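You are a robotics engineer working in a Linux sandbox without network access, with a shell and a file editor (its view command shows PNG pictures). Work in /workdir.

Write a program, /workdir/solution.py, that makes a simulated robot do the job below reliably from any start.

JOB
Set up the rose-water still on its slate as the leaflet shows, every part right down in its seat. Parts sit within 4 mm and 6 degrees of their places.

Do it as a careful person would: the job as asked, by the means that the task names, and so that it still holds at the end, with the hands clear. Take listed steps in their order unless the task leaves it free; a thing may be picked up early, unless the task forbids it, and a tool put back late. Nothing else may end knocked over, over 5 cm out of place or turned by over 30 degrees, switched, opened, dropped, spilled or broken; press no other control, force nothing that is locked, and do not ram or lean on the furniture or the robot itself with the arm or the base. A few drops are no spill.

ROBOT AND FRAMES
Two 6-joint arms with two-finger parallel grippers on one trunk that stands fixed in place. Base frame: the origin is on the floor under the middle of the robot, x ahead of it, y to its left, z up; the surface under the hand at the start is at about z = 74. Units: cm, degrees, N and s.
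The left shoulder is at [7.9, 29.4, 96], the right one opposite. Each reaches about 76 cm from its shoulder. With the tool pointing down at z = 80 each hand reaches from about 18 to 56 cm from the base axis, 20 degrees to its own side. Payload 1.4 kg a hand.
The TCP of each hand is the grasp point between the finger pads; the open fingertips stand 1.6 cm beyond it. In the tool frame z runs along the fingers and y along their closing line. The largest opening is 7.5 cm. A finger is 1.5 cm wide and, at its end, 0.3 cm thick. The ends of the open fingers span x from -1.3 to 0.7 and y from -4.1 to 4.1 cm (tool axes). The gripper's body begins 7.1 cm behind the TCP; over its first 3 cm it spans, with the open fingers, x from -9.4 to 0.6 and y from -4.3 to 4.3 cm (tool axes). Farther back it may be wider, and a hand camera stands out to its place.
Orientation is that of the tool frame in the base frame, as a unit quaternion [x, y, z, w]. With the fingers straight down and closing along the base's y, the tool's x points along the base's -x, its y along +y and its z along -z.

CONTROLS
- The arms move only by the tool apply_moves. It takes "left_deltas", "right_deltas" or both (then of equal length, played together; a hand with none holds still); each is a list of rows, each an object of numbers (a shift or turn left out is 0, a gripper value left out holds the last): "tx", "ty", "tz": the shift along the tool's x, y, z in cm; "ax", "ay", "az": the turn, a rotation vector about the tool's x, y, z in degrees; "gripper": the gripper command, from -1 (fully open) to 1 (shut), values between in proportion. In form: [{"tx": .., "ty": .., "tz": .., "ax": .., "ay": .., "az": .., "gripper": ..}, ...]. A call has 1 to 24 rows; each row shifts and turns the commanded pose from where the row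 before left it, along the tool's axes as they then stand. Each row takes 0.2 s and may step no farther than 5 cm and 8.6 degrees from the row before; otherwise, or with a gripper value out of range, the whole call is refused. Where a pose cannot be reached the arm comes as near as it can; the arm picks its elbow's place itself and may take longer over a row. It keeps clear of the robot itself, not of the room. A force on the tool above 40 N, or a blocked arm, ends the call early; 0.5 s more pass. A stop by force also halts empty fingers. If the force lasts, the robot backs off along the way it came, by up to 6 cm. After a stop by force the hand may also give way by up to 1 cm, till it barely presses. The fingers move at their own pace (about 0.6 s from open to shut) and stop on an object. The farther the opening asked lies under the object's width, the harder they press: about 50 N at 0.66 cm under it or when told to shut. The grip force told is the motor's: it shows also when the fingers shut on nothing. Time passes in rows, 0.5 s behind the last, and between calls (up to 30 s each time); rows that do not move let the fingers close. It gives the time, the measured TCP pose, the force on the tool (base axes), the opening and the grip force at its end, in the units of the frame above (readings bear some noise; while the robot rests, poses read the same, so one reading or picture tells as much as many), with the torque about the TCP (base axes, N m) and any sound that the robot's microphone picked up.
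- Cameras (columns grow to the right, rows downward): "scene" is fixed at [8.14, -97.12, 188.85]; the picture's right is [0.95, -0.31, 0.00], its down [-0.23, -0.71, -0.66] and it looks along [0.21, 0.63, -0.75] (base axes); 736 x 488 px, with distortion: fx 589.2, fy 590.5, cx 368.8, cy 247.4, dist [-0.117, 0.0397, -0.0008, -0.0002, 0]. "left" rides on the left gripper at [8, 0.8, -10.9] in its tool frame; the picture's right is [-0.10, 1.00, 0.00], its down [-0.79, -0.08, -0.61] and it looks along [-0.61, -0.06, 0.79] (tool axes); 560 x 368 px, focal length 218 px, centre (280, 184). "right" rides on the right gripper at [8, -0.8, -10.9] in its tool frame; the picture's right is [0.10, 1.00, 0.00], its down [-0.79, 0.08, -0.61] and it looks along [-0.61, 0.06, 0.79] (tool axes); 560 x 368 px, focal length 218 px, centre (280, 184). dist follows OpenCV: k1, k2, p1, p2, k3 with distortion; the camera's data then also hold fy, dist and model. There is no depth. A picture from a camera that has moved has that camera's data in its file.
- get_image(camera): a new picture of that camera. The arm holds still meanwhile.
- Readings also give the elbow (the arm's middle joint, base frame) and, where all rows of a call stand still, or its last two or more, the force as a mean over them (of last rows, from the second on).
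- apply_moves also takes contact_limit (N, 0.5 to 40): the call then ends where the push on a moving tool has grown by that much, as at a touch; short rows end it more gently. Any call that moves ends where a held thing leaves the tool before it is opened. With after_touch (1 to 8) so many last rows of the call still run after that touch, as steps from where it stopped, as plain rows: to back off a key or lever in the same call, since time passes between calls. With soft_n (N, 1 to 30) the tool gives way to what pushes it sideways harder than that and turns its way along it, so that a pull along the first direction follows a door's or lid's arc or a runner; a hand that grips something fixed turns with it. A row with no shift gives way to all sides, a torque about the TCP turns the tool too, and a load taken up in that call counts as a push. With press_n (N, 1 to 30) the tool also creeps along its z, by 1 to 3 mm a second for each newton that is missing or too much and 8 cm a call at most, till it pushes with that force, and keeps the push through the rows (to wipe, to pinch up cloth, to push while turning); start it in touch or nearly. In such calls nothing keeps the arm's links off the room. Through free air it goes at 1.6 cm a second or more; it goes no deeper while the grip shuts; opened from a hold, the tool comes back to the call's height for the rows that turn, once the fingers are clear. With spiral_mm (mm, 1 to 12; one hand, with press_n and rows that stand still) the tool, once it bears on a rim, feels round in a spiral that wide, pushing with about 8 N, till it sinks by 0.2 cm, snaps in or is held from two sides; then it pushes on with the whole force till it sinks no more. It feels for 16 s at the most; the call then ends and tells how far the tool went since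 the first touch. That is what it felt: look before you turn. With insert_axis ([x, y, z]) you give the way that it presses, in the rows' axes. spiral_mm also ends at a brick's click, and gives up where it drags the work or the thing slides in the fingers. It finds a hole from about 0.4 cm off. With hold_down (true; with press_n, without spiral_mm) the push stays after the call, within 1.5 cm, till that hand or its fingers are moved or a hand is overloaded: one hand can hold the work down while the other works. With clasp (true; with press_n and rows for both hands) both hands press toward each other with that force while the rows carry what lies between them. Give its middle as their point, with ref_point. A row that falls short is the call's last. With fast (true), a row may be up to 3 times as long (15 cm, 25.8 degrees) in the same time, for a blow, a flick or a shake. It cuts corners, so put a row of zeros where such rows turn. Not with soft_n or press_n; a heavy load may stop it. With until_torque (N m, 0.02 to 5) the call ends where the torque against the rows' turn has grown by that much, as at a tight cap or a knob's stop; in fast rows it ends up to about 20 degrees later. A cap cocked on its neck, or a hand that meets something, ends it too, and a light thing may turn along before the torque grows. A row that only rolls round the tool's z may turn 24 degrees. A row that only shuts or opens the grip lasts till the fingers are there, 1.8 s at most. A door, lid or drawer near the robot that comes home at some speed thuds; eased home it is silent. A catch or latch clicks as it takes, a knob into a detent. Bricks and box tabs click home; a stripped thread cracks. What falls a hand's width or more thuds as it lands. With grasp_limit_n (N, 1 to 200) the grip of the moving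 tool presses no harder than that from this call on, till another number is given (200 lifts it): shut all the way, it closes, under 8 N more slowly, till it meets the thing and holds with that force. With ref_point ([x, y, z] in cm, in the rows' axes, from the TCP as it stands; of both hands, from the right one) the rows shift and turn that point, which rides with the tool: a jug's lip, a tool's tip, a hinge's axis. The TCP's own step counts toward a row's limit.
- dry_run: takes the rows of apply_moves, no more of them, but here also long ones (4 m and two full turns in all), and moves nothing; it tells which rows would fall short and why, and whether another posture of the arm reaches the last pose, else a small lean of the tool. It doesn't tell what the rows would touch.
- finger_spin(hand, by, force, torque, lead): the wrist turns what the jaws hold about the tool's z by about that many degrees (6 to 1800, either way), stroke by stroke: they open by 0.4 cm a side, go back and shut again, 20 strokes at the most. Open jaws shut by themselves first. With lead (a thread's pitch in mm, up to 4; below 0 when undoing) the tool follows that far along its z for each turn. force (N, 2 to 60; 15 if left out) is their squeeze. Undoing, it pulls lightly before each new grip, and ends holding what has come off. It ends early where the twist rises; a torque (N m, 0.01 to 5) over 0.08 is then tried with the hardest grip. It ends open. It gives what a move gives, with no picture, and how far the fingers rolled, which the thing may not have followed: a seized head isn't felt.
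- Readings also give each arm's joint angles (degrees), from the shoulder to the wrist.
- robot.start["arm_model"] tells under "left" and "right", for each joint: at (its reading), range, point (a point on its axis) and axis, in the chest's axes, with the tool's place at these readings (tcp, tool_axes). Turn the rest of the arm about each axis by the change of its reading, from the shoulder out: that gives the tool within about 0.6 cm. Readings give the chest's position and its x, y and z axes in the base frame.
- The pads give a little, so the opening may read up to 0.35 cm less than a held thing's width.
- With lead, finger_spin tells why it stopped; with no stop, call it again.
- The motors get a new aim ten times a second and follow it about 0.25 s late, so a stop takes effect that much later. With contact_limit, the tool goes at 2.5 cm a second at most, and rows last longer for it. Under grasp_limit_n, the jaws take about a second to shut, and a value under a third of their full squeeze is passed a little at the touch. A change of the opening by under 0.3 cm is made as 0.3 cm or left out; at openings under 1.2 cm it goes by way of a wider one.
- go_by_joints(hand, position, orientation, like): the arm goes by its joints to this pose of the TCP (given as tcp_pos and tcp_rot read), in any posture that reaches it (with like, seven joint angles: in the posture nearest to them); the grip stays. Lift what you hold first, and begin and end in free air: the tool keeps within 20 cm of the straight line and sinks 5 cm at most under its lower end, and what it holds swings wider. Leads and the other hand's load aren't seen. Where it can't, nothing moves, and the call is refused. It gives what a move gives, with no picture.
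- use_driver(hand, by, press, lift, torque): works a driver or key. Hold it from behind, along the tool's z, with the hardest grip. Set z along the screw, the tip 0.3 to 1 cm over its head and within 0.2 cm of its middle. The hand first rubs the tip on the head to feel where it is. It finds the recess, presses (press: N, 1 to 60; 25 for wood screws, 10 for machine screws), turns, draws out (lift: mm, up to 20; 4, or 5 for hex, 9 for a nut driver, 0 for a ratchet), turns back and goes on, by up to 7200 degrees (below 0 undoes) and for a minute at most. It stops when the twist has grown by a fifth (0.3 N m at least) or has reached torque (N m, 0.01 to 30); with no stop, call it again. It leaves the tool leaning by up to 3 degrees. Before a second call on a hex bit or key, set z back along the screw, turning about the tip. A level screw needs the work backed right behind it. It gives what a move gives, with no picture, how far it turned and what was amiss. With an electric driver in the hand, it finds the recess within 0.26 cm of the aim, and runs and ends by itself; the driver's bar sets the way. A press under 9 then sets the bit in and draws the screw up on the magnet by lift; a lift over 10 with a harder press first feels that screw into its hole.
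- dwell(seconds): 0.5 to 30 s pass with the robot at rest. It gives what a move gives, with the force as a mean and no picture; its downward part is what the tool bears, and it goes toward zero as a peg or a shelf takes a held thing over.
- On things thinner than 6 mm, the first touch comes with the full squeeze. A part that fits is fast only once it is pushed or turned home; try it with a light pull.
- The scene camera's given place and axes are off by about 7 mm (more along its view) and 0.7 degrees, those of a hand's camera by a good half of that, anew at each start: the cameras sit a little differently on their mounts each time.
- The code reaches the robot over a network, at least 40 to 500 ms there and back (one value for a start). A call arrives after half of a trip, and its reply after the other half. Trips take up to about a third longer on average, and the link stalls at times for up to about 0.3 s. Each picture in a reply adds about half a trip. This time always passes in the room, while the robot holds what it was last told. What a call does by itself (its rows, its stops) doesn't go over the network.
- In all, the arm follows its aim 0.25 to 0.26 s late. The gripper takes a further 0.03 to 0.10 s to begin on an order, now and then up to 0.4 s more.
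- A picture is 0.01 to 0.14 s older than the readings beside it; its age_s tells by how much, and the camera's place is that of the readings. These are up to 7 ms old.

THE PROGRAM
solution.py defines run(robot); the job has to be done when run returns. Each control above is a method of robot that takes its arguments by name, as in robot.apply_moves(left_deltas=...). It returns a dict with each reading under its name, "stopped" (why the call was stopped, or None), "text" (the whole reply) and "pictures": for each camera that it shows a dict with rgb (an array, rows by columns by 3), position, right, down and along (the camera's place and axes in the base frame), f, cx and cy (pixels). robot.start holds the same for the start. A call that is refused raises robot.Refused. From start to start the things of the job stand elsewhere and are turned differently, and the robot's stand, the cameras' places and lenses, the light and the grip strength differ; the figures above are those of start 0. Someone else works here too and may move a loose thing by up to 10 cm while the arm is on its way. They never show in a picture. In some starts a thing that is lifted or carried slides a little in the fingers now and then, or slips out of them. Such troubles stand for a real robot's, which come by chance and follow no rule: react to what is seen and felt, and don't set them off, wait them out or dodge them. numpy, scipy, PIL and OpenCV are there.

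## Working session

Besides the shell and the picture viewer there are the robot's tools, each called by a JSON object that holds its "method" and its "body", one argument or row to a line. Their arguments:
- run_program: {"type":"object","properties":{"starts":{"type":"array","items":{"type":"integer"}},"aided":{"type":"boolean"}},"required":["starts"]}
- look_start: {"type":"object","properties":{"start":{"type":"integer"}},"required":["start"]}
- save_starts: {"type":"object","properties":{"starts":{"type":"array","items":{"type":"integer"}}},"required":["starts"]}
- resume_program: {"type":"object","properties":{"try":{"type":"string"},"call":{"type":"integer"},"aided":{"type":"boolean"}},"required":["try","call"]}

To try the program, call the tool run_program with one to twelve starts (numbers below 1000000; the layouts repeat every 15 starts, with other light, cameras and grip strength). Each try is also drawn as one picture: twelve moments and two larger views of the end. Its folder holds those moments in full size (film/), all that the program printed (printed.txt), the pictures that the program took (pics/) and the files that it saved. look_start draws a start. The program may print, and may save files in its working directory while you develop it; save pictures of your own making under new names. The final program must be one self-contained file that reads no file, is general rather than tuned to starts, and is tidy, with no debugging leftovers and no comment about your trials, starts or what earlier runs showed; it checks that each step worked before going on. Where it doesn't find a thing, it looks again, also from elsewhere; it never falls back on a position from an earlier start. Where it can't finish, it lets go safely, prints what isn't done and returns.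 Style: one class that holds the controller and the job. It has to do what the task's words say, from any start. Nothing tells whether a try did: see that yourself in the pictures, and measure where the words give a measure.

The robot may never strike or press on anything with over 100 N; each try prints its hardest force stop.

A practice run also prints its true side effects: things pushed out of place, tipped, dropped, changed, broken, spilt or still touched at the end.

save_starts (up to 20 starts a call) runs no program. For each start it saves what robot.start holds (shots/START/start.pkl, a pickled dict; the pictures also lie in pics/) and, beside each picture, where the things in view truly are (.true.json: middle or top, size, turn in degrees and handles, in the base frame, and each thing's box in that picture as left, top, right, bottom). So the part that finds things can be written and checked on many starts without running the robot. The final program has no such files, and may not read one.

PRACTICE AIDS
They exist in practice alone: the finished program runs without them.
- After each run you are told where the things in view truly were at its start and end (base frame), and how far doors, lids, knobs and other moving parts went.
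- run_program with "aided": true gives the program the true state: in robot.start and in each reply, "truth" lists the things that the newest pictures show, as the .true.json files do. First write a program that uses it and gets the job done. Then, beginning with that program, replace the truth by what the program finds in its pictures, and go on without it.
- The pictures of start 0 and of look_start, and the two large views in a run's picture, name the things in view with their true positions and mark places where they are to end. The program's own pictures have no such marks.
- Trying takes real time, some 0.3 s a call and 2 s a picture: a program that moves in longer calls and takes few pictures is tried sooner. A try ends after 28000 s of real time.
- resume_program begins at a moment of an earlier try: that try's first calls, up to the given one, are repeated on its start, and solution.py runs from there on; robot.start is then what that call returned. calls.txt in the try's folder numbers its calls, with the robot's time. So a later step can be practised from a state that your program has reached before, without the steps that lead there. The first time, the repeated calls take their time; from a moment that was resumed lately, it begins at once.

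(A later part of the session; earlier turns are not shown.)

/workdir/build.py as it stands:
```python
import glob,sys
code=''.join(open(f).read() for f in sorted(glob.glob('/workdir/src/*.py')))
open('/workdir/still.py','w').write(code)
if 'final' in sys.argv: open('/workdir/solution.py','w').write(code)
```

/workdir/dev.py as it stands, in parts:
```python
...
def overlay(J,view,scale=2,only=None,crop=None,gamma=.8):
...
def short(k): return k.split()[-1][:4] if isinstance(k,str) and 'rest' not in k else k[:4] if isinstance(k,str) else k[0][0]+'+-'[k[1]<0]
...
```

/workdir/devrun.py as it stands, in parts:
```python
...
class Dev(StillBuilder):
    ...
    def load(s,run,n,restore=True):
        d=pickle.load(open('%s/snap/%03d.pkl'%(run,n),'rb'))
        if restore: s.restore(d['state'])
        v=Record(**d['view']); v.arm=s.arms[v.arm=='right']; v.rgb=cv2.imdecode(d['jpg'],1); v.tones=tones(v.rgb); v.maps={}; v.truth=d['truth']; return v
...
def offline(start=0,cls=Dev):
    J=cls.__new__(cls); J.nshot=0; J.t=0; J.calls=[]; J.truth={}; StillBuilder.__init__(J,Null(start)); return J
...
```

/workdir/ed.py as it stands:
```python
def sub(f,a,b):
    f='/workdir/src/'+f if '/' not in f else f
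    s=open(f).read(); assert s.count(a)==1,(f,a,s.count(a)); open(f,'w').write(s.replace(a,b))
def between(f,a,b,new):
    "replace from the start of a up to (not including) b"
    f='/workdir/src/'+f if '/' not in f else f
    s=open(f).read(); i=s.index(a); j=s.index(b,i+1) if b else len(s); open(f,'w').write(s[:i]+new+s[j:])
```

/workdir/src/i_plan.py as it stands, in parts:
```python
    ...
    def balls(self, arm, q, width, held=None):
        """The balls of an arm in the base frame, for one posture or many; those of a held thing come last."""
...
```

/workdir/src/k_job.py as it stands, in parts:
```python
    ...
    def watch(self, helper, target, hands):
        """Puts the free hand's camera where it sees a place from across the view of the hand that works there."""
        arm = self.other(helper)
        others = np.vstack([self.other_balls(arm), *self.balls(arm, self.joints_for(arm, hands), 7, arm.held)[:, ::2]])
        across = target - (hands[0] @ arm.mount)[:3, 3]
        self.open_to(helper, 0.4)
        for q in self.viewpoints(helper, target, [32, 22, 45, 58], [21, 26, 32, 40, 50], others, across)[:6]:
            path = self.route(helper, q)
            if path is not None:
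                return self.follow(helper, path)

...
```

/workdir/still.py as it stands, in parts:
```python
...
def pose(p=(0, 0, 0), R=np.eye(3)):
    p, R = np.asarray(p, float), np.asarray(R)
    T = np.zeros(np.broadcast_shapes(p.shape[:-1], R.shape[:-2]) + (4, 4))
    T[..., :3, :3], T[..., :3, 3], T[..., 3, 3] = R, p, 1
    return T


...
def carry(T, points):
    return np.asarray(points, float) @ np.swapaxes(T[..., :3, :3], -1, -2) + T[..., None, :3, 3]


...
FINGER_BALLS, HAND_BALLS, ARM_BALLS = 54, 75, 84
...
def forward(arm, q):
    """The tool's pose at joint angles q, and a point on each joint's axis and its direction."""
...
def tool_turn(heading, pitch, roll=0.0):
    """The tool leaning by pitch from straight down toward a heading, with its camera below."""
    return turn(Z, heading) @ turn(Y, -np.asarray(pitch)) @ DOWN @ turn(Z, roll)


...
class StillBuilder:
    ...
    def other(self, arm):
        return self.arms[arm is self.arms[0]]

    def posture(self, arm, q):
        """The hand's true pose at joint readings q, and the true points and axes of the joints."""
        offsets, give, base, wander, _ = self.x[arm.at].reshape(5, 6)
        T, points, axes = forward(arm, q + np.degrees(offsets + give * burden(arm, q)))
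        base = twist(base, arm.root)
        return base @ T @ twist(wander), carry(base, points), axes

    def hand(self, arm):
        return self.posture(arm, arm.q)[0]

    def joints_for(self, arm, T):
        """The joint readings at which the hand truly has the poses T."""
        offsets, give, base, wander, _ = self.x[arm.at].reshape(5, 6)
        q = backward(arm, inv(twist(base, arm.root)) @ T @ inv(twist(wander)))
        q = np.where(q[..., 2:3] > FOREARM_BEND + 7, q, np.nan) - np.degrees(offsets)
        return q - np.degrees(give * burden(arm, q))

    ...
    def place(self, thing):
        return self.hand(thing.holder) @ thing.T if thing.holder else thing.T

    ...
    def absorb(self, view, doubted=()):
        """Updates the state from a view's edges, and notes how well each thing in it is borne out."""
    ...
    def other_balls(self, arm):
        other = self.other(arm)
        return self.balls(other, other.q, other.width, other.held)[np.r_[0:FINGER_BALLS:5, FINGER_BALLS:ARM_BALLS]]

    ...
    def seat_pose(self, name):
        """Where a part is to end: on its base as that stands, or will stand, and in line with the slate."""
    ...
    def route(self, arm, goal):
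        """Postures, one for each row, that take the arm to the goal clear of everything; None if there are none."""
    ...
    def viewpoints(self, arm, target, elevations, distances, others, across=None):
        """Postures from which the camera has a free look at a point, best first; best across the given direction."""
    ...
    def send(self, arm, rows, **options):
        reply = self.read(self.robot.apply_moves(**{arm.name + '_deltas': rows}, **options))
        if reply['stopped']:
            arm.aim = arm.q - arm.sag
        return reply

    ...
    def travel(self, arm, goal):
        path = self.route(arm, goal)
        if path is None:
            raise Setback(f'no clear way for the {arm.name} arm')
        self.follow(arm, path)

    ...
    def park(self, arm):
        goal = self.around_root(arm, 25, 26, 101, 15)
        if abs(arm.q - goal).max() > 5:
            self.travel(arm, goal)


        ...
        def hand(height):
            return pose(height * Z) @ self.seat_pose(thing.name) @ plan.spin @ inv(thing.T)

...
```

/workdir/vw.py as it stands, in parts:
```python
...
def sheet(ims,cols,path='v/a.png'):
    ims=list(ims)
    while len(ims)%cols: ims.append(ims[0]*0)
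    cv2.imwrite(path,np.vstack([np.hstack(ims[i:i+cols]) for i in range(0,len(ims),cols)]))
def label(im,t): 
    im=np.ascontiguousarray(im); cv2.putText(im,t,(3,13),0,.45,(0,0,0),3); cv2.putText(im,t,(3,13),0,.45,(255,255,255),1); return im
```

{"method": "run_program", "body": {
  "starts": [0],
  "aided": true
}}

```text
start 0: the program ran to its end; ended at 233 s after 123 calls; force stops 0; side effects: none; picture: runs/010_start0/film.png
truly, at the start (base frame, cm): spirit burner middle [34.0, 17.0, 75.6], turned -85.0 degrees; wick holder middle [66.5, -20.5, 77.9], turned -90.0 degrees; black stove ring middle [60.6, 25.6, 78.0], turned 0.0 degrees; copper boiler middle [46.6, 43.3, 78.4], turned -141.0 degrees; petal sieve middle [46.0, 23.6, 75.4], turned 92.0 degrees; petal column middle [63.4, 49.8, 76.9], turned 87.0 degrees; copper helmet middle [35.5, 27.7, 77.4], turned -86.0 degrees; receiving bottle middle [37.2, -37.7, 77.3], turned 175.0 degrees; steel drip cone middle [44.2, -33.0, 75.9], turned 127.0 degrees; black tripod middle [42.7, -49.6, 79.9], turned -137.0 degrees; cooler pot middle [33.3, -14.9, 77.8], turned -178.0 degrees; cooling coil middle [51.9, -24.0, 79.9], turned -92.0 degrees; vapour pipe middle [38.3, 2.2, 79.7], turned -65.0 degrees; dial thermometer middle [65.9, -4.0, 75.5], turned -69.0 degrees; stepped rest middle [38.3, 2.2, 77.4], turned -65.0 degrees; slate base middle [54.8, 0.0, 75.3], turned -90.0 degrees
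truly, at the end (base frame, cm): spirit burner middle [54.8, 7.5, 77.4], turned -76.0 degrees; wick holder middle [54.8, 7.5, 79.4], turned -29.0 degrees; black stove ring middle [60.6, 25.6, 78.0], turned 0.0 degrees; copper boiler middle [46.6, 43.3, 78.4], turned -141.0 degrees; petal sieve middle [46.0, 23.6, 75.4], turned 92.0 degrees; petal column middle [63.4, 49.8, 76.9], turned 87.0 degrees; copper helmet middle [35.5, 27.7, 77.4], turned -86.0 degrees; receiving bottle middle [54.8, -8.5, 79.1], turned -144.0 degrees; steel drip cone middle [44.2, -33.0, 75.9], turned 127.0 degrees; black tripod middle [42.7, -49.6, 79.9], turned -137.0 degrees; cooler pot middle [33.3, -14.9, 77.8], turned -178.0 degrees; cooling coil middle [51.9, -24.0, 79.9], turned -92.0 degrees; vapour pipe middle [38.3, 2.2, 79.7], turned -65.0 degrees; dial thermometer middle [65.9, -4.0, 75.5], turned -69.0 degrees; slate base middle [54.8, 0.0, 75.3], turned -90.0 degrees; stepped rest middle [38.3, 2.2, 77.4], turned -65.0 degrees
err [-0.02  0.09 -0.02] 0.3 F [-2.9 -0.1  1.8] 
 look 31 r 0.62/99 
  glide err [-0.11  0.02  0.03] 0.3 F [-0.1  0.1 -3. ] 
 look 32 r 0.63/102 
 width 1.89
 look 33 r 0.63/98 off [ 0.05 -0.03  2.95] tilt 0.9
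 look 34 l off [ 0.05 -0.03  2.95] tilt 0.9
  glide err [-0.19 -0.22 -0.36] 0.5 F [0.9 0.9 1.8] off [-0.25 -0.24  1.64] tilt 0.6
 look 35 r 0.64/101 off [-0.26 -0.08  1.71] tilt 0.7
 look 36 l off [-0.26 -0.08  1.71] tilt 0.7
  glide err [-0.02 -0.08 -0.1 ] 0.1 F [2.  0.6 0.6] off [-0.02 -0.08  0.9 ] tilt 0.1
 look 37 r 0.63/101 off [0.04 0.06 0.93] tilt 0.2
 look 38 l off [0.04 0.06 0.93] tilt 0.2
  glide err [ 0.   -0.01 -0.08] 0.1 F [ 2.8  1.7 -2.2] off [ 0.   -0.02  0.92] tilt 0.1
  glide err [0.05 0.18 0.49] 0.5 F [-1.6 -1.8  3.9] off [0.11 0.19 0.09] tilt 0.5
 look 39 r 0.58/91 off [0.16 0.16 0.15] tilt 0.3
 look 40 l off [0.16 0.16 0.15] tilt 0.3
  glide err [ 0.04 -0.06 -0.03] 0.5 F [-0.8 -0.3  2.3] off [0.25 0.12 0.12] tilt 0.7
  glide err [0.11 0.12 0.35] 0.6 F [ 4.9  3.2 -1. ] off [0.25 0.12 0.12] tilt 0.7
 look 41 r 0.60/82 off [0.22 0.08 0.14] tilt 1.0
 look 42 l off [0.22 0.08 0.14] tilt 1.0
wick holder right 2.5
 look 43 r 0.69/28 
  glide err [ 0.01 -0.07  0.2 ] 0.3 F [-5.4 -1.4  0.5] 
 look 44 r 0.69/35 
  glide err [0.01 0.08 0.02] 0.3 F [-5.9 -1.9  1.4] 
 look 45 r 0.69/33 
  glide err [-0.01 -0.07 -0.44] 0.3 F [-1.2  0.5 -1.6] 
 look 46 r 0.58/39 
 width 2.02
 look 47 r 0.65/42 off [ 0.06 -0.02  3.59] tilt 0.5
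 look 48 l 0.57/8 off [-0.01 -0.12  3.61] tilt 0.5
  glide err [0.22 0.12 0.41] 0.7 F [-6.1 -4.4  0.5] off [0.25 0.13 2.92] tilt 0.7
 look 49 r 0.65/44 off [0.28 0.21 2.95] tilt 0.7
 look 50 l 0.62/8 off [0.26 0.19 2.96] tilt 0.8
  glide err [-0.22 -0.22 -0.26] 0.5 F [-2.7 -1.9  1. ] off [-0.24 -0.22  1.24] tilt 0.4
 look 51 r 0.63/44 off [-0.33 -0.03  1.23] tilt 0.5
 look 52 l 0.56/8 off [-0.32 -0.02  1.22] tilt 0.5
  glide err [ 0.05 -0.05  0.04] 0.5 F [-8.3 -5.3  0.1] off [ 0.03 -0.06  1.54] tilt 0.4
  glide err [-0.05  0.02 -0.09] 0.2 F [ 6.   4.  -0.7] off [-0.04  0.02  1.41] tilt 0.2
  glide err [0.17 0.23 1.19] 1.0 F [-2.1 -2.5  3.3] off [0.21 0.25 0.8 ] tilt 1.0
 look 53 r 0.61/44 off [0.29 0.33 0.84] tilt 1.2
 look 54 l 0.47/6 off [0.28 0.33 0.84] tilt 1.2
  glide err [-0.01 -0.11 -0.07] 0.1 F [-3.3 -3.1  5.1] off [0.28 0.22 0.77] tilt 1.3
  glide err [0.24 0.06 0.37] 0.5 F [ 6.   4.  -1.1] off [0.28 0.22 0.77] tilt 1.3
 look 55 r 0.44/30 off [0.09 0.01 0.19] tilt 4.0
 look 56 l 0.45/15 off [0.1  0.01 0.21] tilt 4.2
```

```bash
cd /workdir
head -42 runs/010_start0/printed.txt; tail -5 runs/010_start0/calls.txt
```

```text
survey 72 []
spirit burner left 1.1
 look 15 l 0.66/90 
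  glide err [ 0.3  -0.03  0.03] 0.3 F [-2.5  1.1  1.8] 
 look 16 l 0.70/114 
  glide err [ 0.15 -0.04  0.04] 0.3 F [-1.3  2.2  1.9] 
 look 17 l 0.70/119 
  glide err [-0.29  0.09  0.1 ] 0.2 F [-1.5  0.5 -1.8] 
 look 18 l 0.70/115 
 width 5.27
 look 19 l 0.66/117 off [-0.59  0.1   2.17] tilt 1.6
 look 20 r off [-0.59  0.1   2.17] tilt 1.6
  glide err [-0.18  0.08 -0.47] 0.3 F [-0.5 -1.8  0.9] off [-0.18  0.1   1.53] tilt 0.4
 look 21 l 0.68/117 off [-0.23  0.06  1.41] tilt 0.5
 look 22 r off [-0.23  0.06  1.41] tilt 0.5
  glide err [ 0.1  -0.06 -0.1 ] 0.1 F [-6.9  2.7  0.6] off [ 0.09 -0.06  0.9 ] tilt 0.1
 look 23 l 0.69/117 off [ 0.05 -0.1   0.81] tilt 0.1
 look 24 r off [ 0.05 -0.11  0.8 ] tilt 0.1
  glide err [-0.24  0.08 -0.24] 0.4 F [ 2.6 -1.6 -1.5] off [-0.26  0.09  0.76] tilt 0.5
  glide err [ 0.25 -0.11  0.33] 0.5 F [ 1.7 -1.1 -3.1] off [ 0.27 -0.12  1.33] tilt 0.4
  glide err [ 0.07 -0.    0.06] 0.4 F [ 0.6 -1.3 -0.9] off [ 0.08 -0.01  1.07] tilt 0.3
  glide err [-0.12  0.09 -0.03] 0.5 F [-3.8  1.5 -0.3] off [-0.14  0.1   0.96] tilt 0.6
  glide err [ 0.02 -0.07  0.79] 0.4 F [-5.   2.8  7.3] off [ 0.03 -0.07  0.39] tilt 0.4
 look 25 l 0.65/99 off [ 0.06 -0.    0.31] tilt 0.3
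 look 26 r off [ 0.06 -0.    0.3 ] tilt 0.3
  glide err [ 0.02 -0.02  0.11] 0.1 F [-4.2  1.1  6.8] off [ 0.08 -0.02  0.42] tilt 0.5
  glide err [ 0.17 -0.09  0.16] 0.8 F [ 4.2 -0.9 -0.9] off [ 0.08 -0.02  0.42] tilt 0.5
 look 27 l 0.60/86 off [ 0.03 -0.04  0.21] tilt 0.5
 look 28 r off [ 0.03 -0.04  0.21] tilt 0.5
receiving bottle right 0.3
 look 29 r 0.65/88 
  glide err [ 0.05 -0.05 -0.13] 0.2 F [-3.  -0.9  2.2] 
 look 30 r 0.63/95 
  glide err [-0.02  0.09 -0.02] 0.3 F [-2.9 -0.1  1.8] 
 look 31 r 0.62/99 
  glide err [-0.11  0.02  0.03] 0.3 F [-0.1  0.1 -3. ] 
 look 32 r 0.63/102 
 width 1.89
 look 33 r 0.63/98 off [ 0.05 -0.03  2.95] tilt 0.9
 look 34 l off [ 0.05 -0.03  2.95] tilt 0.9
  glide err [-0.19 -0.22 -0.36] 0.5 F [0.9 0.9 1.8] off [-0.25 -0.24  1.64] tilt 0.6
 look 35 r 0.64/101 off [-0.26 -0.08  1.71] tilt 0.7
119 227.6 s apply_moves
120 228.8 s apply_moves
121 231.5 s apply_moves
122 231.9 s get_image
123 232.8 s get_image
```

View /workdir/runs/010_start0/film.png

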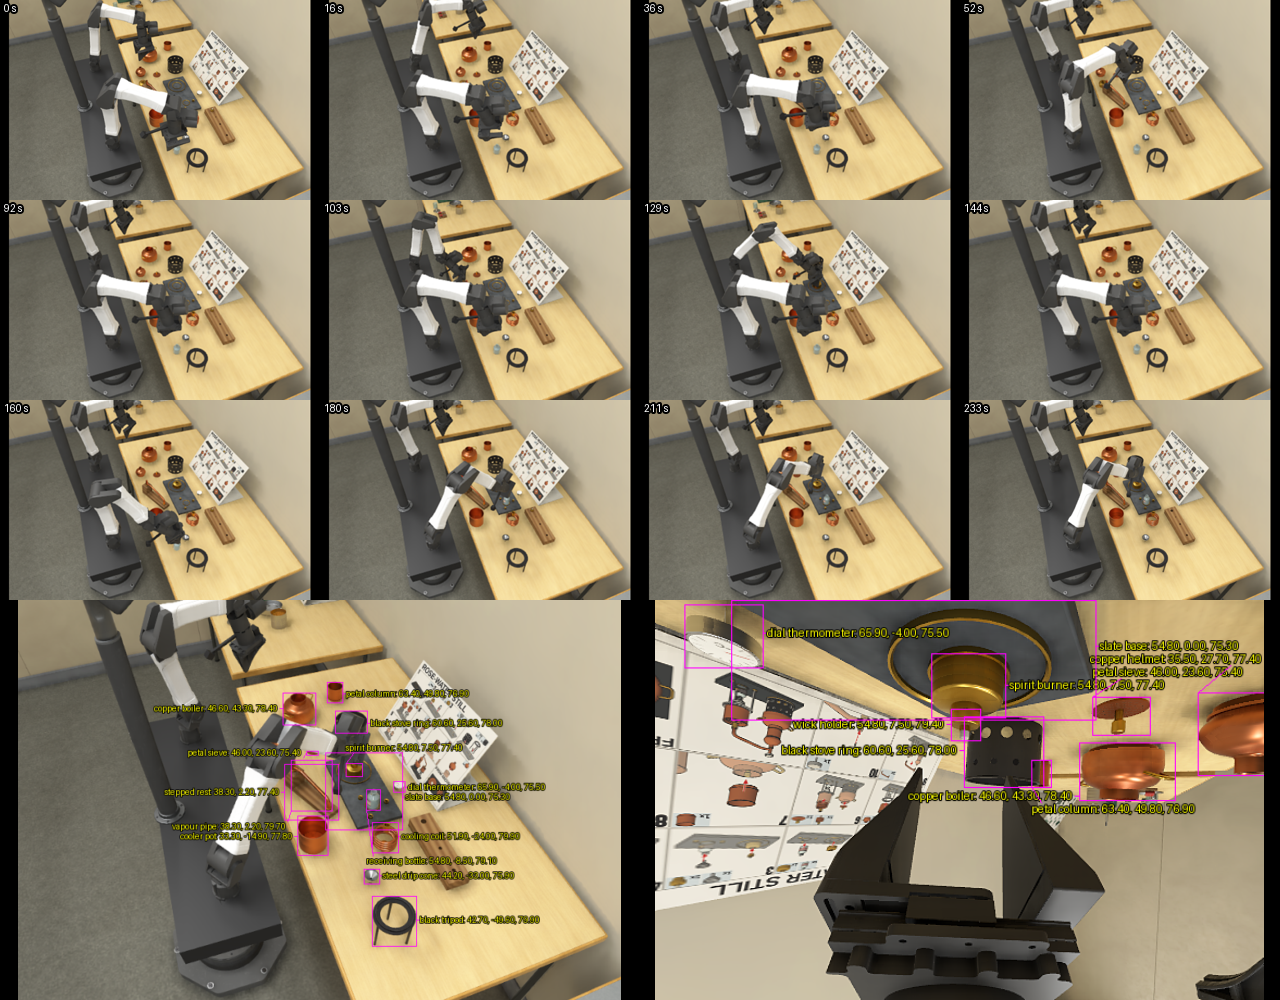

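```bash
cd /workdir && cat > t20.py <<'E'
from devrun import *
J=offline(0); v=J.load('runs/010_start0',19); arm=J.arms[0]; h=J.arms[1]
target=J.seat_pose(BURNER)[:3,3]+.5*Z
others=J.other_balls(h)
across=target-(J.hand(arm)@arm.mount)[:3,3]
t=time.time(); Q=J.viewpoints(h,target,[32,22,45,58],[21,26,32,40,50],others,across); print(len(Q),time.time()-t)
for q in Q[:6]:
    C=J.posture(h,q)[0]@h.mount; t=time.time(); p=J.route(h,q); print(q,C[:3,3],p is not None,time.time()-t)
E
python3 t20.py; sed -n 60,85p runs/010_start0/calls.txt | tr '\n' ';'
```

```text
148 0.04105949401855469
[ 23.65  41.1   90.48  -0.2   74.78 -15.76] [ 48.47 -14.87  85.89] True 0.020409822463989258
[ 32.34  18.52 121.1   -9.66  80.72 -10.64] [ 36.07 -13.99  88.14] True 0.018251657485961914
[ 24.7   23.12 113.4   -1.73  65.71 -24.37] [ 41.09 -17.64  88.14] True 0.018709182739257812
[ 31.02   7.41 111.25  21.69  81.64 -14.01] [ 33.23 -17.15  97.35] True 0.015468120574951172
[ 41.06  17.45 122.47 -11.01  97.18   2.09] [31.92 -9.38 88.14] True 0.018141984939575195
[ 24.71  39.69  90.88   9.53  57.24 -34.59] [ 48.47 -14.87  85.89] True 0.01896500587463379
60 131.3 s apply_moves;61 132.6 s apply_moves;62 135.3 s apply_moves;63 135.6 s get_image;64 136.5 s get_image;65 143.9 s apply_moves;66 145.3 s apply_moves;67 148.3 s apply_moves;68 148.7 s get_image;69 151.6 s apply_moves;70 152.0 s get_image;71 154.4 s apply_moves;72 154.7 s get_image;73 158.4 s apply_moves;74 160.5 s apply_moves;75 160.9 s get_image;76 164.1 s apply_moves;77 168.9 s apply_moves;78 169.3 s get_image;79 170.3 s get_image;80 172.4 s apply_moves;81 172.8 s get_image;82 173.4 s get_image;83 175.4 s apply_moves;84 175.7 s get_image;85 176.4 s get_image;
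```

```bash
cd /workdir && cat > t20.py <<'E'
from devrun import *
J=offline(0); v=J.load('runs/010_start0',19); arm=J.arms[0]; h=J.arms[1]
target=J.seat_pose(BURNER)[:3,3]+.5*Z
hands=np.array([J.hand(arm),pose(-2*Z)@J.hand(arm)])
J.load('runs/010_start0',18)
print(arm.held and arm.held.name)
others = np.vstack([J.other_balls(arm), *J.balls(arm, J.joints_for(arm, hands), 7, arm.held)[:, ::2]]); print(others.shape,np.isnan(others).any())
E
python3 t20.py; grep -n "def other_balls" -A3 src/i_plan.py
```

```text
spirit burner
(211, 5) False
47:    def other_balls(self, arm):
48-        other = self.other(arm)
49-        return self.balls(other, other.q, other.width, other.held)[np.r_[0:FINGER_BALLS:5, FINGER_BALLS:ARM_BALLS]]
50-
```

```bash
cd /workdir && python3 - <<'E'
from ed import *
sub('k_job.py','np.vstack([self.other_balls(arm), *','np.vstack([self.other_balls(helper), *')
sub('i_plan.py','''        return self.balls(other, other.q, other.width, other.held)[np.r_[0:FINGER_BALLS:5, FINGER_BALLS:ARM_BALLS]]
''','''        balls = self.balls(other, other.q, other.width, other.held)
        return balls[np.r_[0:FINGER_BALLS:5, FINGER_BALLS:ARM_BALLS, ARM_BALLS:len(balls):4]]
''')
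E
python3 build.py; cat > t21.py <<'E'
"overlay crops: run, then snap:thing:span ..."
from devrun import *
J=offline(0); ims=[]; N={short(n):n for n in J.things}
for a in sys.argv[2:]:
    n,name,span=a.split(':'); v=J.load(sys.argv[1],int(n)); J.absorb(v); th=J.things[N[name]]
    c=carry(J.place(th),[th.body.centre])[0]
    ims+=[vw.label(overlay(J,v,420,only=o,crop=(c,float(span))),a) for o in ([],None)]
vw.sheet(ims,4)
E
python3 t21.py runs/010_start0 27:burn:14 41:bott:14 55:hold:8 56:hold:16
```

```text
(no output)
```

View /workdir/v/a.png

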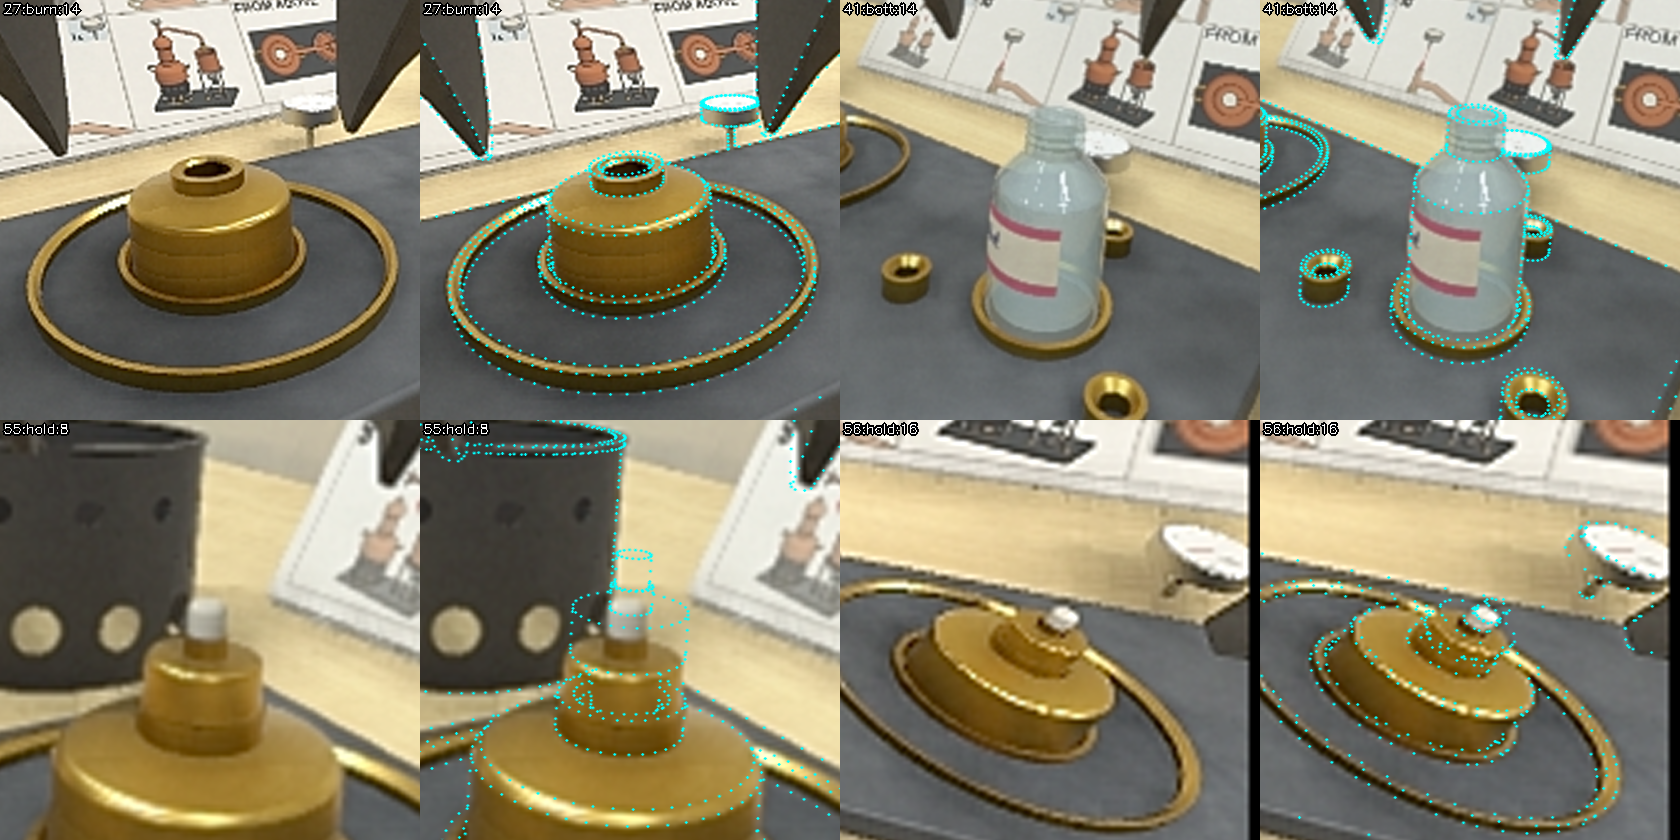

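```bash
cd /workdir && cat > solution.py <<'E'
import sys; sys.path.insert(0,'/workdir')
from devrun import *
def run(robot):
    J=Dev(robot); arm=J.arms[0]; L=[]
    J.park(J.arms[1]); J.travel(arm,J.joints_for(arm,pose([54,10,98],tool_turn(-22,42))))
    def go(d,n=1,tag=''):
        A=np.linspace(arm.aim,arm.aim+d,n+1); T=forward(arm,A)[0]
        rows=[dict(zip(('tx','ty','tz','ax','ay','az'),np.r_[s[:3],np.degrees(s[3:])].tolist())) for s in map(untwist,inv(T[:-1])@T[1:])]
        arm.aim=A[-1]; r=J.send(arm,rows); L.append((tag,n,arm.aim.copy(),arm.q.copy(),r['left_ft_force'],r['left_joint angles']))
    for j in range(6):
        e=np.eye(6)[j]*(.2 if j in (1,2,3) else .1)
        for sgn,k in ((1,14),(-1,17),(1,14)):
            for _ in range(k): go(sgn*e,1,'j%d'%j)
        go(-11*e,4,'back')
    rng=np.random.default_rng(0); home=arm.aim.copy()
    for n in (1,3,8,16):
        for _ in range(12): go(home+rng.uniform(-2.5,2.5,6)-arm.aim,n,'r%d'%n)
    for _ in range(3): go(np.zeros(6),3,'rest')
    pickle.dump(L,open('log.pkl','wb'))
E
```

```text
(no output)
```

{"method": "run_program", "body": {
  "starts": [0,21],
  "aided": true
}}

```text
start 0: the program crashed; ended at 308 s after 280 calls; force stops 0; side effects: none; picture: runs/011_start0/film.png
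truly, at the start (base frame, cm): spirit burner middle [34.0, 17.0, 75.6], turned -85.0 degrees; wick holder middle [66.5, -20.5, 77.9], turned -90.0 degrees; black stove ring middle [60.6, 25.6, 78.0], turned 0.0 degrees; copper boiler middle [46.6, 43.3, 78.4], turned -141.0 degrees; petal sieve middle [46.0, 23.6, 75.4], turned 92.0 degrees; petal column middle [63.4, 49.8, 76.9], turned 87.0 degrees; copper helmet middle [35.5, 27.7, 77.4], turned -86.0 degrees; receiving bottle middle [37.2, -37.7, 77.3], turned 175.0 degrees; steel drip cone middle [44.2, -33.0, 75.9], turned 127.0 degrees; black tripod middle [42.7, -49.6, 79.9], turned -137.0 degrees; cooler pot middle [33.3, -14.9, 77.8], turned -178.0 degrees; cooling coil middle [51.9, -24.0, 79.9], turned -92.0 degrees; vapour pipe middle [38.3, 2.2, 79.7], turned -65.0 degrees; dial thermometer middle [65.9, -4.0, 75.5], turned -69.0 degrees; stepped rest middle [38.3, 2.2, 77.4], turned -65.0 degrees; slate base middle [54.8, 0.0, 75.3], turned -90.0 degrees
truly, at the end (base frame, cm): spirit burner middle [34.0, 17.0, 75.6], turned -85.0 degrees; wick holder middle [66.5, -20.5, 77.9], turned -90.0 degrees; black stove ring middle [60.6, 25.6, 78.0], turned 0.0 degrees; copper boiler middle [46.6, 43.3, 78.4], turned -141.0 degrees; petal sieve middle [46.0, 23.6, 75.4], turned 92.0 degrees; petal column middle [63.4, 49.8, 76.9], turned 87.0 degrees; copper helmet middle [35.5, 27.7, 77.4], turned -86.0 degrees; receiving bottle middle [37.2, -37.7, 77.3], turned 175.0 degrees; steel drip cone middle [44.2, -33.0, 75.9], turned 127.0 degrees; black tripod middle [42.7, -49.6, 79.9], turned -137.0 degrees; cooler pot middle [33.3, -14.9, 77.8], turned -178.0 degrees; cooling coil middle [51.9,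 -24.0, 79.9], turned -92.0 degrees; vapour pipe middle [38.3, 2.2, 79.7], turned -65.0 degrees; dial thermometer middle [65.9, -4.0, 75.5], turned -69.0 degrees; slate base middle [54.8, 0.0, 75.3], turned -90.0 degrees; stepped rest middle [38.3, 2.2, 77.4], turned -65.0 degrees
Traceback (most recent call last):
  File "solution.py", line 17, in run
    for _ in range(12): go(home+rng.uniform(-2.5,2.5,6)-arm.aim,n,'r%d'%n)
                        ~~^^^^^^^^^^^^^^^^^^^^^^^^^^^^^^^^^^^^^^^^^^^^^^^^
  File "solution.py", line 9, in go
    arm.aim=A[-1]; r=J.send(arm,rows); L.append((tag,n,arm.aim.copy(),arm.q.copy(),r['left_ft_force'],r['left_joint angles']))
                     ~~~~~~^^^^^^^^^^
  File "/workdir/still.py", line 1367, in send
    reply = self.read(self.robot.apply_moves(**{arm.name + '_deltas': rows}, **options))
                      ~~~~~~~~~~~~~~~~~~~~~~^^^^^^^^^^^^^^^^^^^^^^^^^^^^^^^^^^^^^^^^^^^
Refused: row 1 steps farther than a row can; nothing moved

start 21: the program crashed; ended at 240 s after 280 calls; force stops 0; side effects: none; picture: runs/011_start21/film.png
truly, at the start (base frame, cm): spirit burner middle [41.7, 10.6, 75.6], turned 176.0 degrees; wick holder middle [61.8, -27.0, 77.9], turned -90.0 degrees; black stove ring middle [59.1, 24.1, 78.0], turned -122.0 degrees; copper boiler middle [40.2, 33.6, 78.4], turned -1.0 degrees; petal sieve middle [60.9, 42.9, 75.4], turned -109.0 degrees; petal column middle [69.3, 5.0, 76.9], turned 83.0 degrees; copper helmet middle [44.1, 19.9, 77.4], turned -91.0 degrees; receiving bottle middle [48.8, -26.0, 77.3], turned 41.0 degrees; steel drip cone middle [70.0, -12.1, 75.9], turned 142.0 degrees; black tripod middle [45.9, -53.9, 79.9], turned 40.0 degrees; cooler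 pot middle [32.8, -30.5, 77.8], turned 11.0 degrees; cooling coil middle [73.4, -42.5, 79.9], turned 117.0 degrees; vapour pipe middle [34.6, -7.8, 79.7], turned -87.0 degrees; dial thermometer middle [54.8, -36.6, 75.5], turned 32.0 degrees; drilled rest middle [61.8, -36.8, 75.7], turned -90.0 degrees
truly, at the end (base frame, cm): spirit burner middle [41.7, 10.6, 75.6], turned 176.0 degrees; wick holder middle [61.8, -27.0, 77.9], turned -90.0 degrees; black stove ring middle [59.1, 24.1, 78.0], turned -122.0 degrees; copper boiler middle [40.2, 33.6, 78.4], turned -1.0 degrees; petal sieve middle [60.9, 42.9, 75.4], turned -109.0 degrees; petal column middle [69.3, 5.0, 76.9], turned 83.0 degrees; copper helmet middle [44.1, 19.9, 77.4], turned -91.0 degrees; receiving bottle middle [48.8, -26.0, 77.3], turned 41.0 degrees; steel drip cone middle [70.0, -12.1, 75.9], turned 142.0 degrees; black tripod middle [45.9, -53.9, 79.9], turned 40.0 degrees; cooler pot middle [32.8, -30.5, 77.8], turned 11.0 degrees; cooling coil middle [73.4, -42.5, 79.9], turned 117.0 degrees; vapour pipe middle [34.6, -7.8, 79.7], turned -87.0 degrees; dial thermometer middle [54.8, -36.6, 75.5], turned 32.0 degrees; slate base middle [54.8, -5.0, 75.3], turned -90.0 degrees; leaflet middle [84.9, 1.1, 87.3], turned -91.0 degrees
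Traceback (most recent call last):
  File "solution.py", line 17, in run
    for _ in range(12): go(home+rng.uniform(-2.5,2.5,6)-arm.aim,n,'r%d'%n)
                        ~~^^^^^^^^^^^^^^^^^^^^^^^^^^^^^^^^^^^^^^^^^^^^^^^^
  File "solution.py", line 9, in go
    arm.aim=A[-1]; r=J.send(arm,rows); L.append((tag,n,arm.aim.copy(),arm.q.copy(),r['left_ft_force'],r['left_joint angles']))
                     ~~~~~~^^^^^^^^^^
  File "/workdir/still.py", line 1367, in send
    reply = self.read(self.robot.apply_moves(**{arm.name + '_deltas': rows}, **options))
                      ~~~~~~~~~~~~~~~~~~~~~~^^^^^^^^^^^^^^^^^^^^^^^^^^^^^^^^^^^^^^^^^^^
Refused: row 1 steps farther than a row can; nothing moved
```

```bash
cd /workdir && python3 - <<'E'
from ed import *
f='/workdir/solution.py'
sub(f,"for n in (1,3,8,16):","for n in (2,4,8,16):")
sub(f,"rng.uniform(-2.5,2.5,6)","rng.uniform(-1.8,1.8,6)")
sub(f,"r['left_joint angles']))","r['left_joint angles'])); pickle.dump(L,open('log.pkl','wb'))")
E
```

```text
(no output)
```

{"method": "run_program", "body": {
  "starts": [21],
  "aided": true
}}

```text
start 21: the program ran to its end; ended at 346 s after 329 calls; force stops 0; side effects: none; picture: runs/012_start21/film.png
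truly, at the start (base frame, cm): spirit burner middle [41.7, 10.6, 75.6], turned 176.0 degrees; wick holder middle [61.8, -27.0, 77.9], turned -90.0 degrees; black stove ring middle [59.1, 24.1, 78.0], turned -122.0 degrees; copper boiler middle [40.2, 33.6, 78.4], turned -1.0 degrees; petal sieve middle [60.9, 42.9, 75.4], turned -109.0 degrees; petal column middle [69.3, 5.0, 76.9], turned 83.0 degrees; copper helmet middle [44.1, 19.9, 77.4], turned -91.0 degrees; receiving bottle middle [48.8, -26.0, 77.3], turned 41.0 degrees; steel drip cone middle [70.0, -12.1, 75.9], turned 142.0 degrees; black tripod middle [45.9, -53.9, 79.9], turned 40.0 degrees; cooler pot middle [32.8, -30.5, 77.8], turned 11.0 degrees; cooling coil middle [73.4, -42.5, 79.9], turned 117.0 degrees; vapour pipe middle [34.6, -7.8, 79.7], turned -87.0 degrees; dial thermometer middle [54.8, -36.6, 75.5], turned 32.0 degrees; drilled rest middle [61.8, -36.8, 75.7], turned -90.0 degrees
truly, at the end (base frame, cm): spirit burner middle [41.7, 10.6, 75.6], turned 176.0 degrees; wick holder middle [61.8, -27.0, 77.9], turned -90.0 degrees; black stove ring middle [59.1, 24.1, 78.0], turned -122.0 degrees; copper boiler middle [40.2, 33.6, 78.4], turned -1.0 degrees; petal sieve middle [60.9, 42.9, 75.4], turned -109.0 degrees; petal column middle [69.3, 5.0, 76.9], turned 83.0 degrees; copper helmet middle [44.1, 19.9, 77.4], turned -91.0 degrees; receiving bottle middle [48.8, -26.0, 77.3], turned 41.0 degrees; steel drip cone middle [70.0, -12.1, 75.9], turned 142.0 degrees; black tripod middle [45.9, -53.9, 79.9], turned 40.0 degrees; cooler pot middle [32.8, -30.5, 77.8], turned 11.0 degrees; cooling coil middle [73.4, -42.5, 79.9], turned 117.0 degrees; vapour pipe middle [34.6,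 -7.8, 79.7], turned -87.0 degrees; dial thermometer middle [54.8, -36.6, 75.5], turned 32.0 degrees; slate base middle [54.8, -5.0, 75.3], turned -90.0 degrees; stepped rest middle [34.6, -7.8, 77.4], turned -87.0 degrees
```

```bash
cd /workdir && cat > pl.py <<'E'
import numpy as np,cv2
def plot(series,w=520,h=330,title=''):
    im=np.full((h,w,3),255,np.uint8); A=np.vstack([np.c_[x,y] for x,y,*_ in series]); lo,hi=A.min(0),A.max(0); sp=np.maximum(hi-lo,1e-6); lo=lo-.06*sp; sp=sp*1.12
    C=[(200,0,0),(0,0,220),(0,150,0),(0,140,220),(180,0,180),(90,90,90)]
    for k,(x,y,*o) in enumerate(series):
        P=((np.c_[x,y]-lo)/sp*[w,-h]+[0,h]).astype(np.int32)
        if not o: cv2.polylines(im,[P],False,C[k%6],1,cv2.LINE_AA)
        for p in P: cv2.circle(im,tuple(map(int,p)),2,C[k%6],-1)
    cv2.putText(im,'%s x %.2f..%.2f y %.2f..%.2f'%(title,*np.c_[A.min(0),A.max(0)].ravel()),(4,13),0,.45,(0,0,0),1); cv2.rectangle(im,(0,0),(w-1,h-1),(0,0,0)); return im
E
python3 - <<'E'
from dev import *; from pl import plot
L=pickle.load(open('runs/012_start21/log.pkl','rb')); ims=[]
for j in range(6):
    S=[l for l in L if l[0]=='j%d'%j]; A=np.array([l[2] for l in S]); Q=np.array([l[3] for l in S])
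    ims.append(plot([(A[:,j]-A[0,j],Q[:,j]-A[0,j])],title='j%d'%j)); print(j,'others move',np.ptp(Q,axis=0), 'noise',np.diff(Q,axis=0).std(0).round(3))
vw.sheet(ims,3)
for n in (2,4,8,16):
    I=[i for i,l in enumerate(L) if l[0]=='r%d'%n]; lag=np.array([L[i][3]-L[i][2] for i in I]); mv=np.array([L[i][3]-L[i-1][3] for i in I])
    print(n,' | '.join('+ %.2f~%.2f - %.2f~%.2f'%(lag[mv[:,j]>.15,j].mean(),lag[mv[:,j]>.15,j].std(),lag[mv[:,j]<-.15,j].mean(),lag[mv[:,j]<-.15,j].std()) for j in range(6)))
for l in L[-4:]: print(l[3]-l[2],l[5])
E
```

```text
0 others move [1.16 0.66 0.79 0.28 0.32 0.28] noise [0.1  0.04 0.06 0.07 0.1  0.06]
1 others move [0.29 2.29 0.59 0.9  0.26 0.23] noise [0.04 0.19 0.13 0.17 0.07 0.05]
2 others move [0.26 0.72 3.31 0.6  0.26 0.18] noise [0.09 0.08 0.29 0.17 0.1  0.06]
3 others move [0.27 0.27 0.71 2.52 0.34 0.18] noise [0.08 0.06 0.11 0.33 0.09 0.04]
4 others move [0.2  0.14 0.43 0.96 0.75 0.19] noise [0.04 0.04 0.08 0.12 0.11 0.05]
5 others move [0.2  0.16 0.3  0.29 0.27 0.98] noise [0.05 0.03 0.07 0.07 0.07 0.11]
2 + -0.21~0.04 - 0.24~0.05 | + -0.97~0.25 - 1.27~0.20 | + -0.31~0.43 - 0.52~0.27 | + -0.39~0.46 - 0.65~0.34 | + -0.39~0.22 - 0.34~0.14 | + -0.26~0.11 - 0.33~0.17
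4 + -0.18~0.04 - 0.36~0.09 | + -0.43~0.01 - 0.83~0.13 | + -0.40~0.34 - 0.31~0.37 | + -0.42~0.43 - 0.34~0.33 | + -0.32~0.18 - 0.38~0.14 | + -0.25~0.10 - 0.36~0.10
8 + -0.17~0.03 - 0.41~0.07 | + -0.77~0.35 - 1.22~0.12 | + -0.77~0.55 - -0.01~0.41 | + -0.13~0.35 - 0.53~0.50 | + -0.23~0.10 - 0.32~0.19 | + -0.31~0.07 - 0.48~0.14
16 + -0.33~0.06 - 0.24~0.07 | + -0.15~0.00 - 1.24~0.12 | + -1.13~0.32 - -0.55~0.30 | + -0.09~0.42 - 0.65~0.30 | + -0.42~0.16 - 0.09~0.19 | + -0.49~0.15 - 0.30~0.13
[-0.33  1.06 -1.07  0.62  0.08  0.04] [24.2, 28.8, 0.0, 78.0, 33.1, 89.6, 1.9]
[-0.32  1.07 -1.04  0.58  0.09  0.05] [24.2, 28.9, 0.0, 78.0, 33.1, 89.6, 1.9]
[-0.3   1.06 -1.04  0.59  0.1   0.06] [24.2, 28.9, 0.0, 78.0, 33.1, 89.6, 1.9]
[-0.3   1.06 -1.04  0.59  0.1   0.06] [24.2, 28.9, 0.0, 78.0, 33.1, 89.6, 1.9]
```

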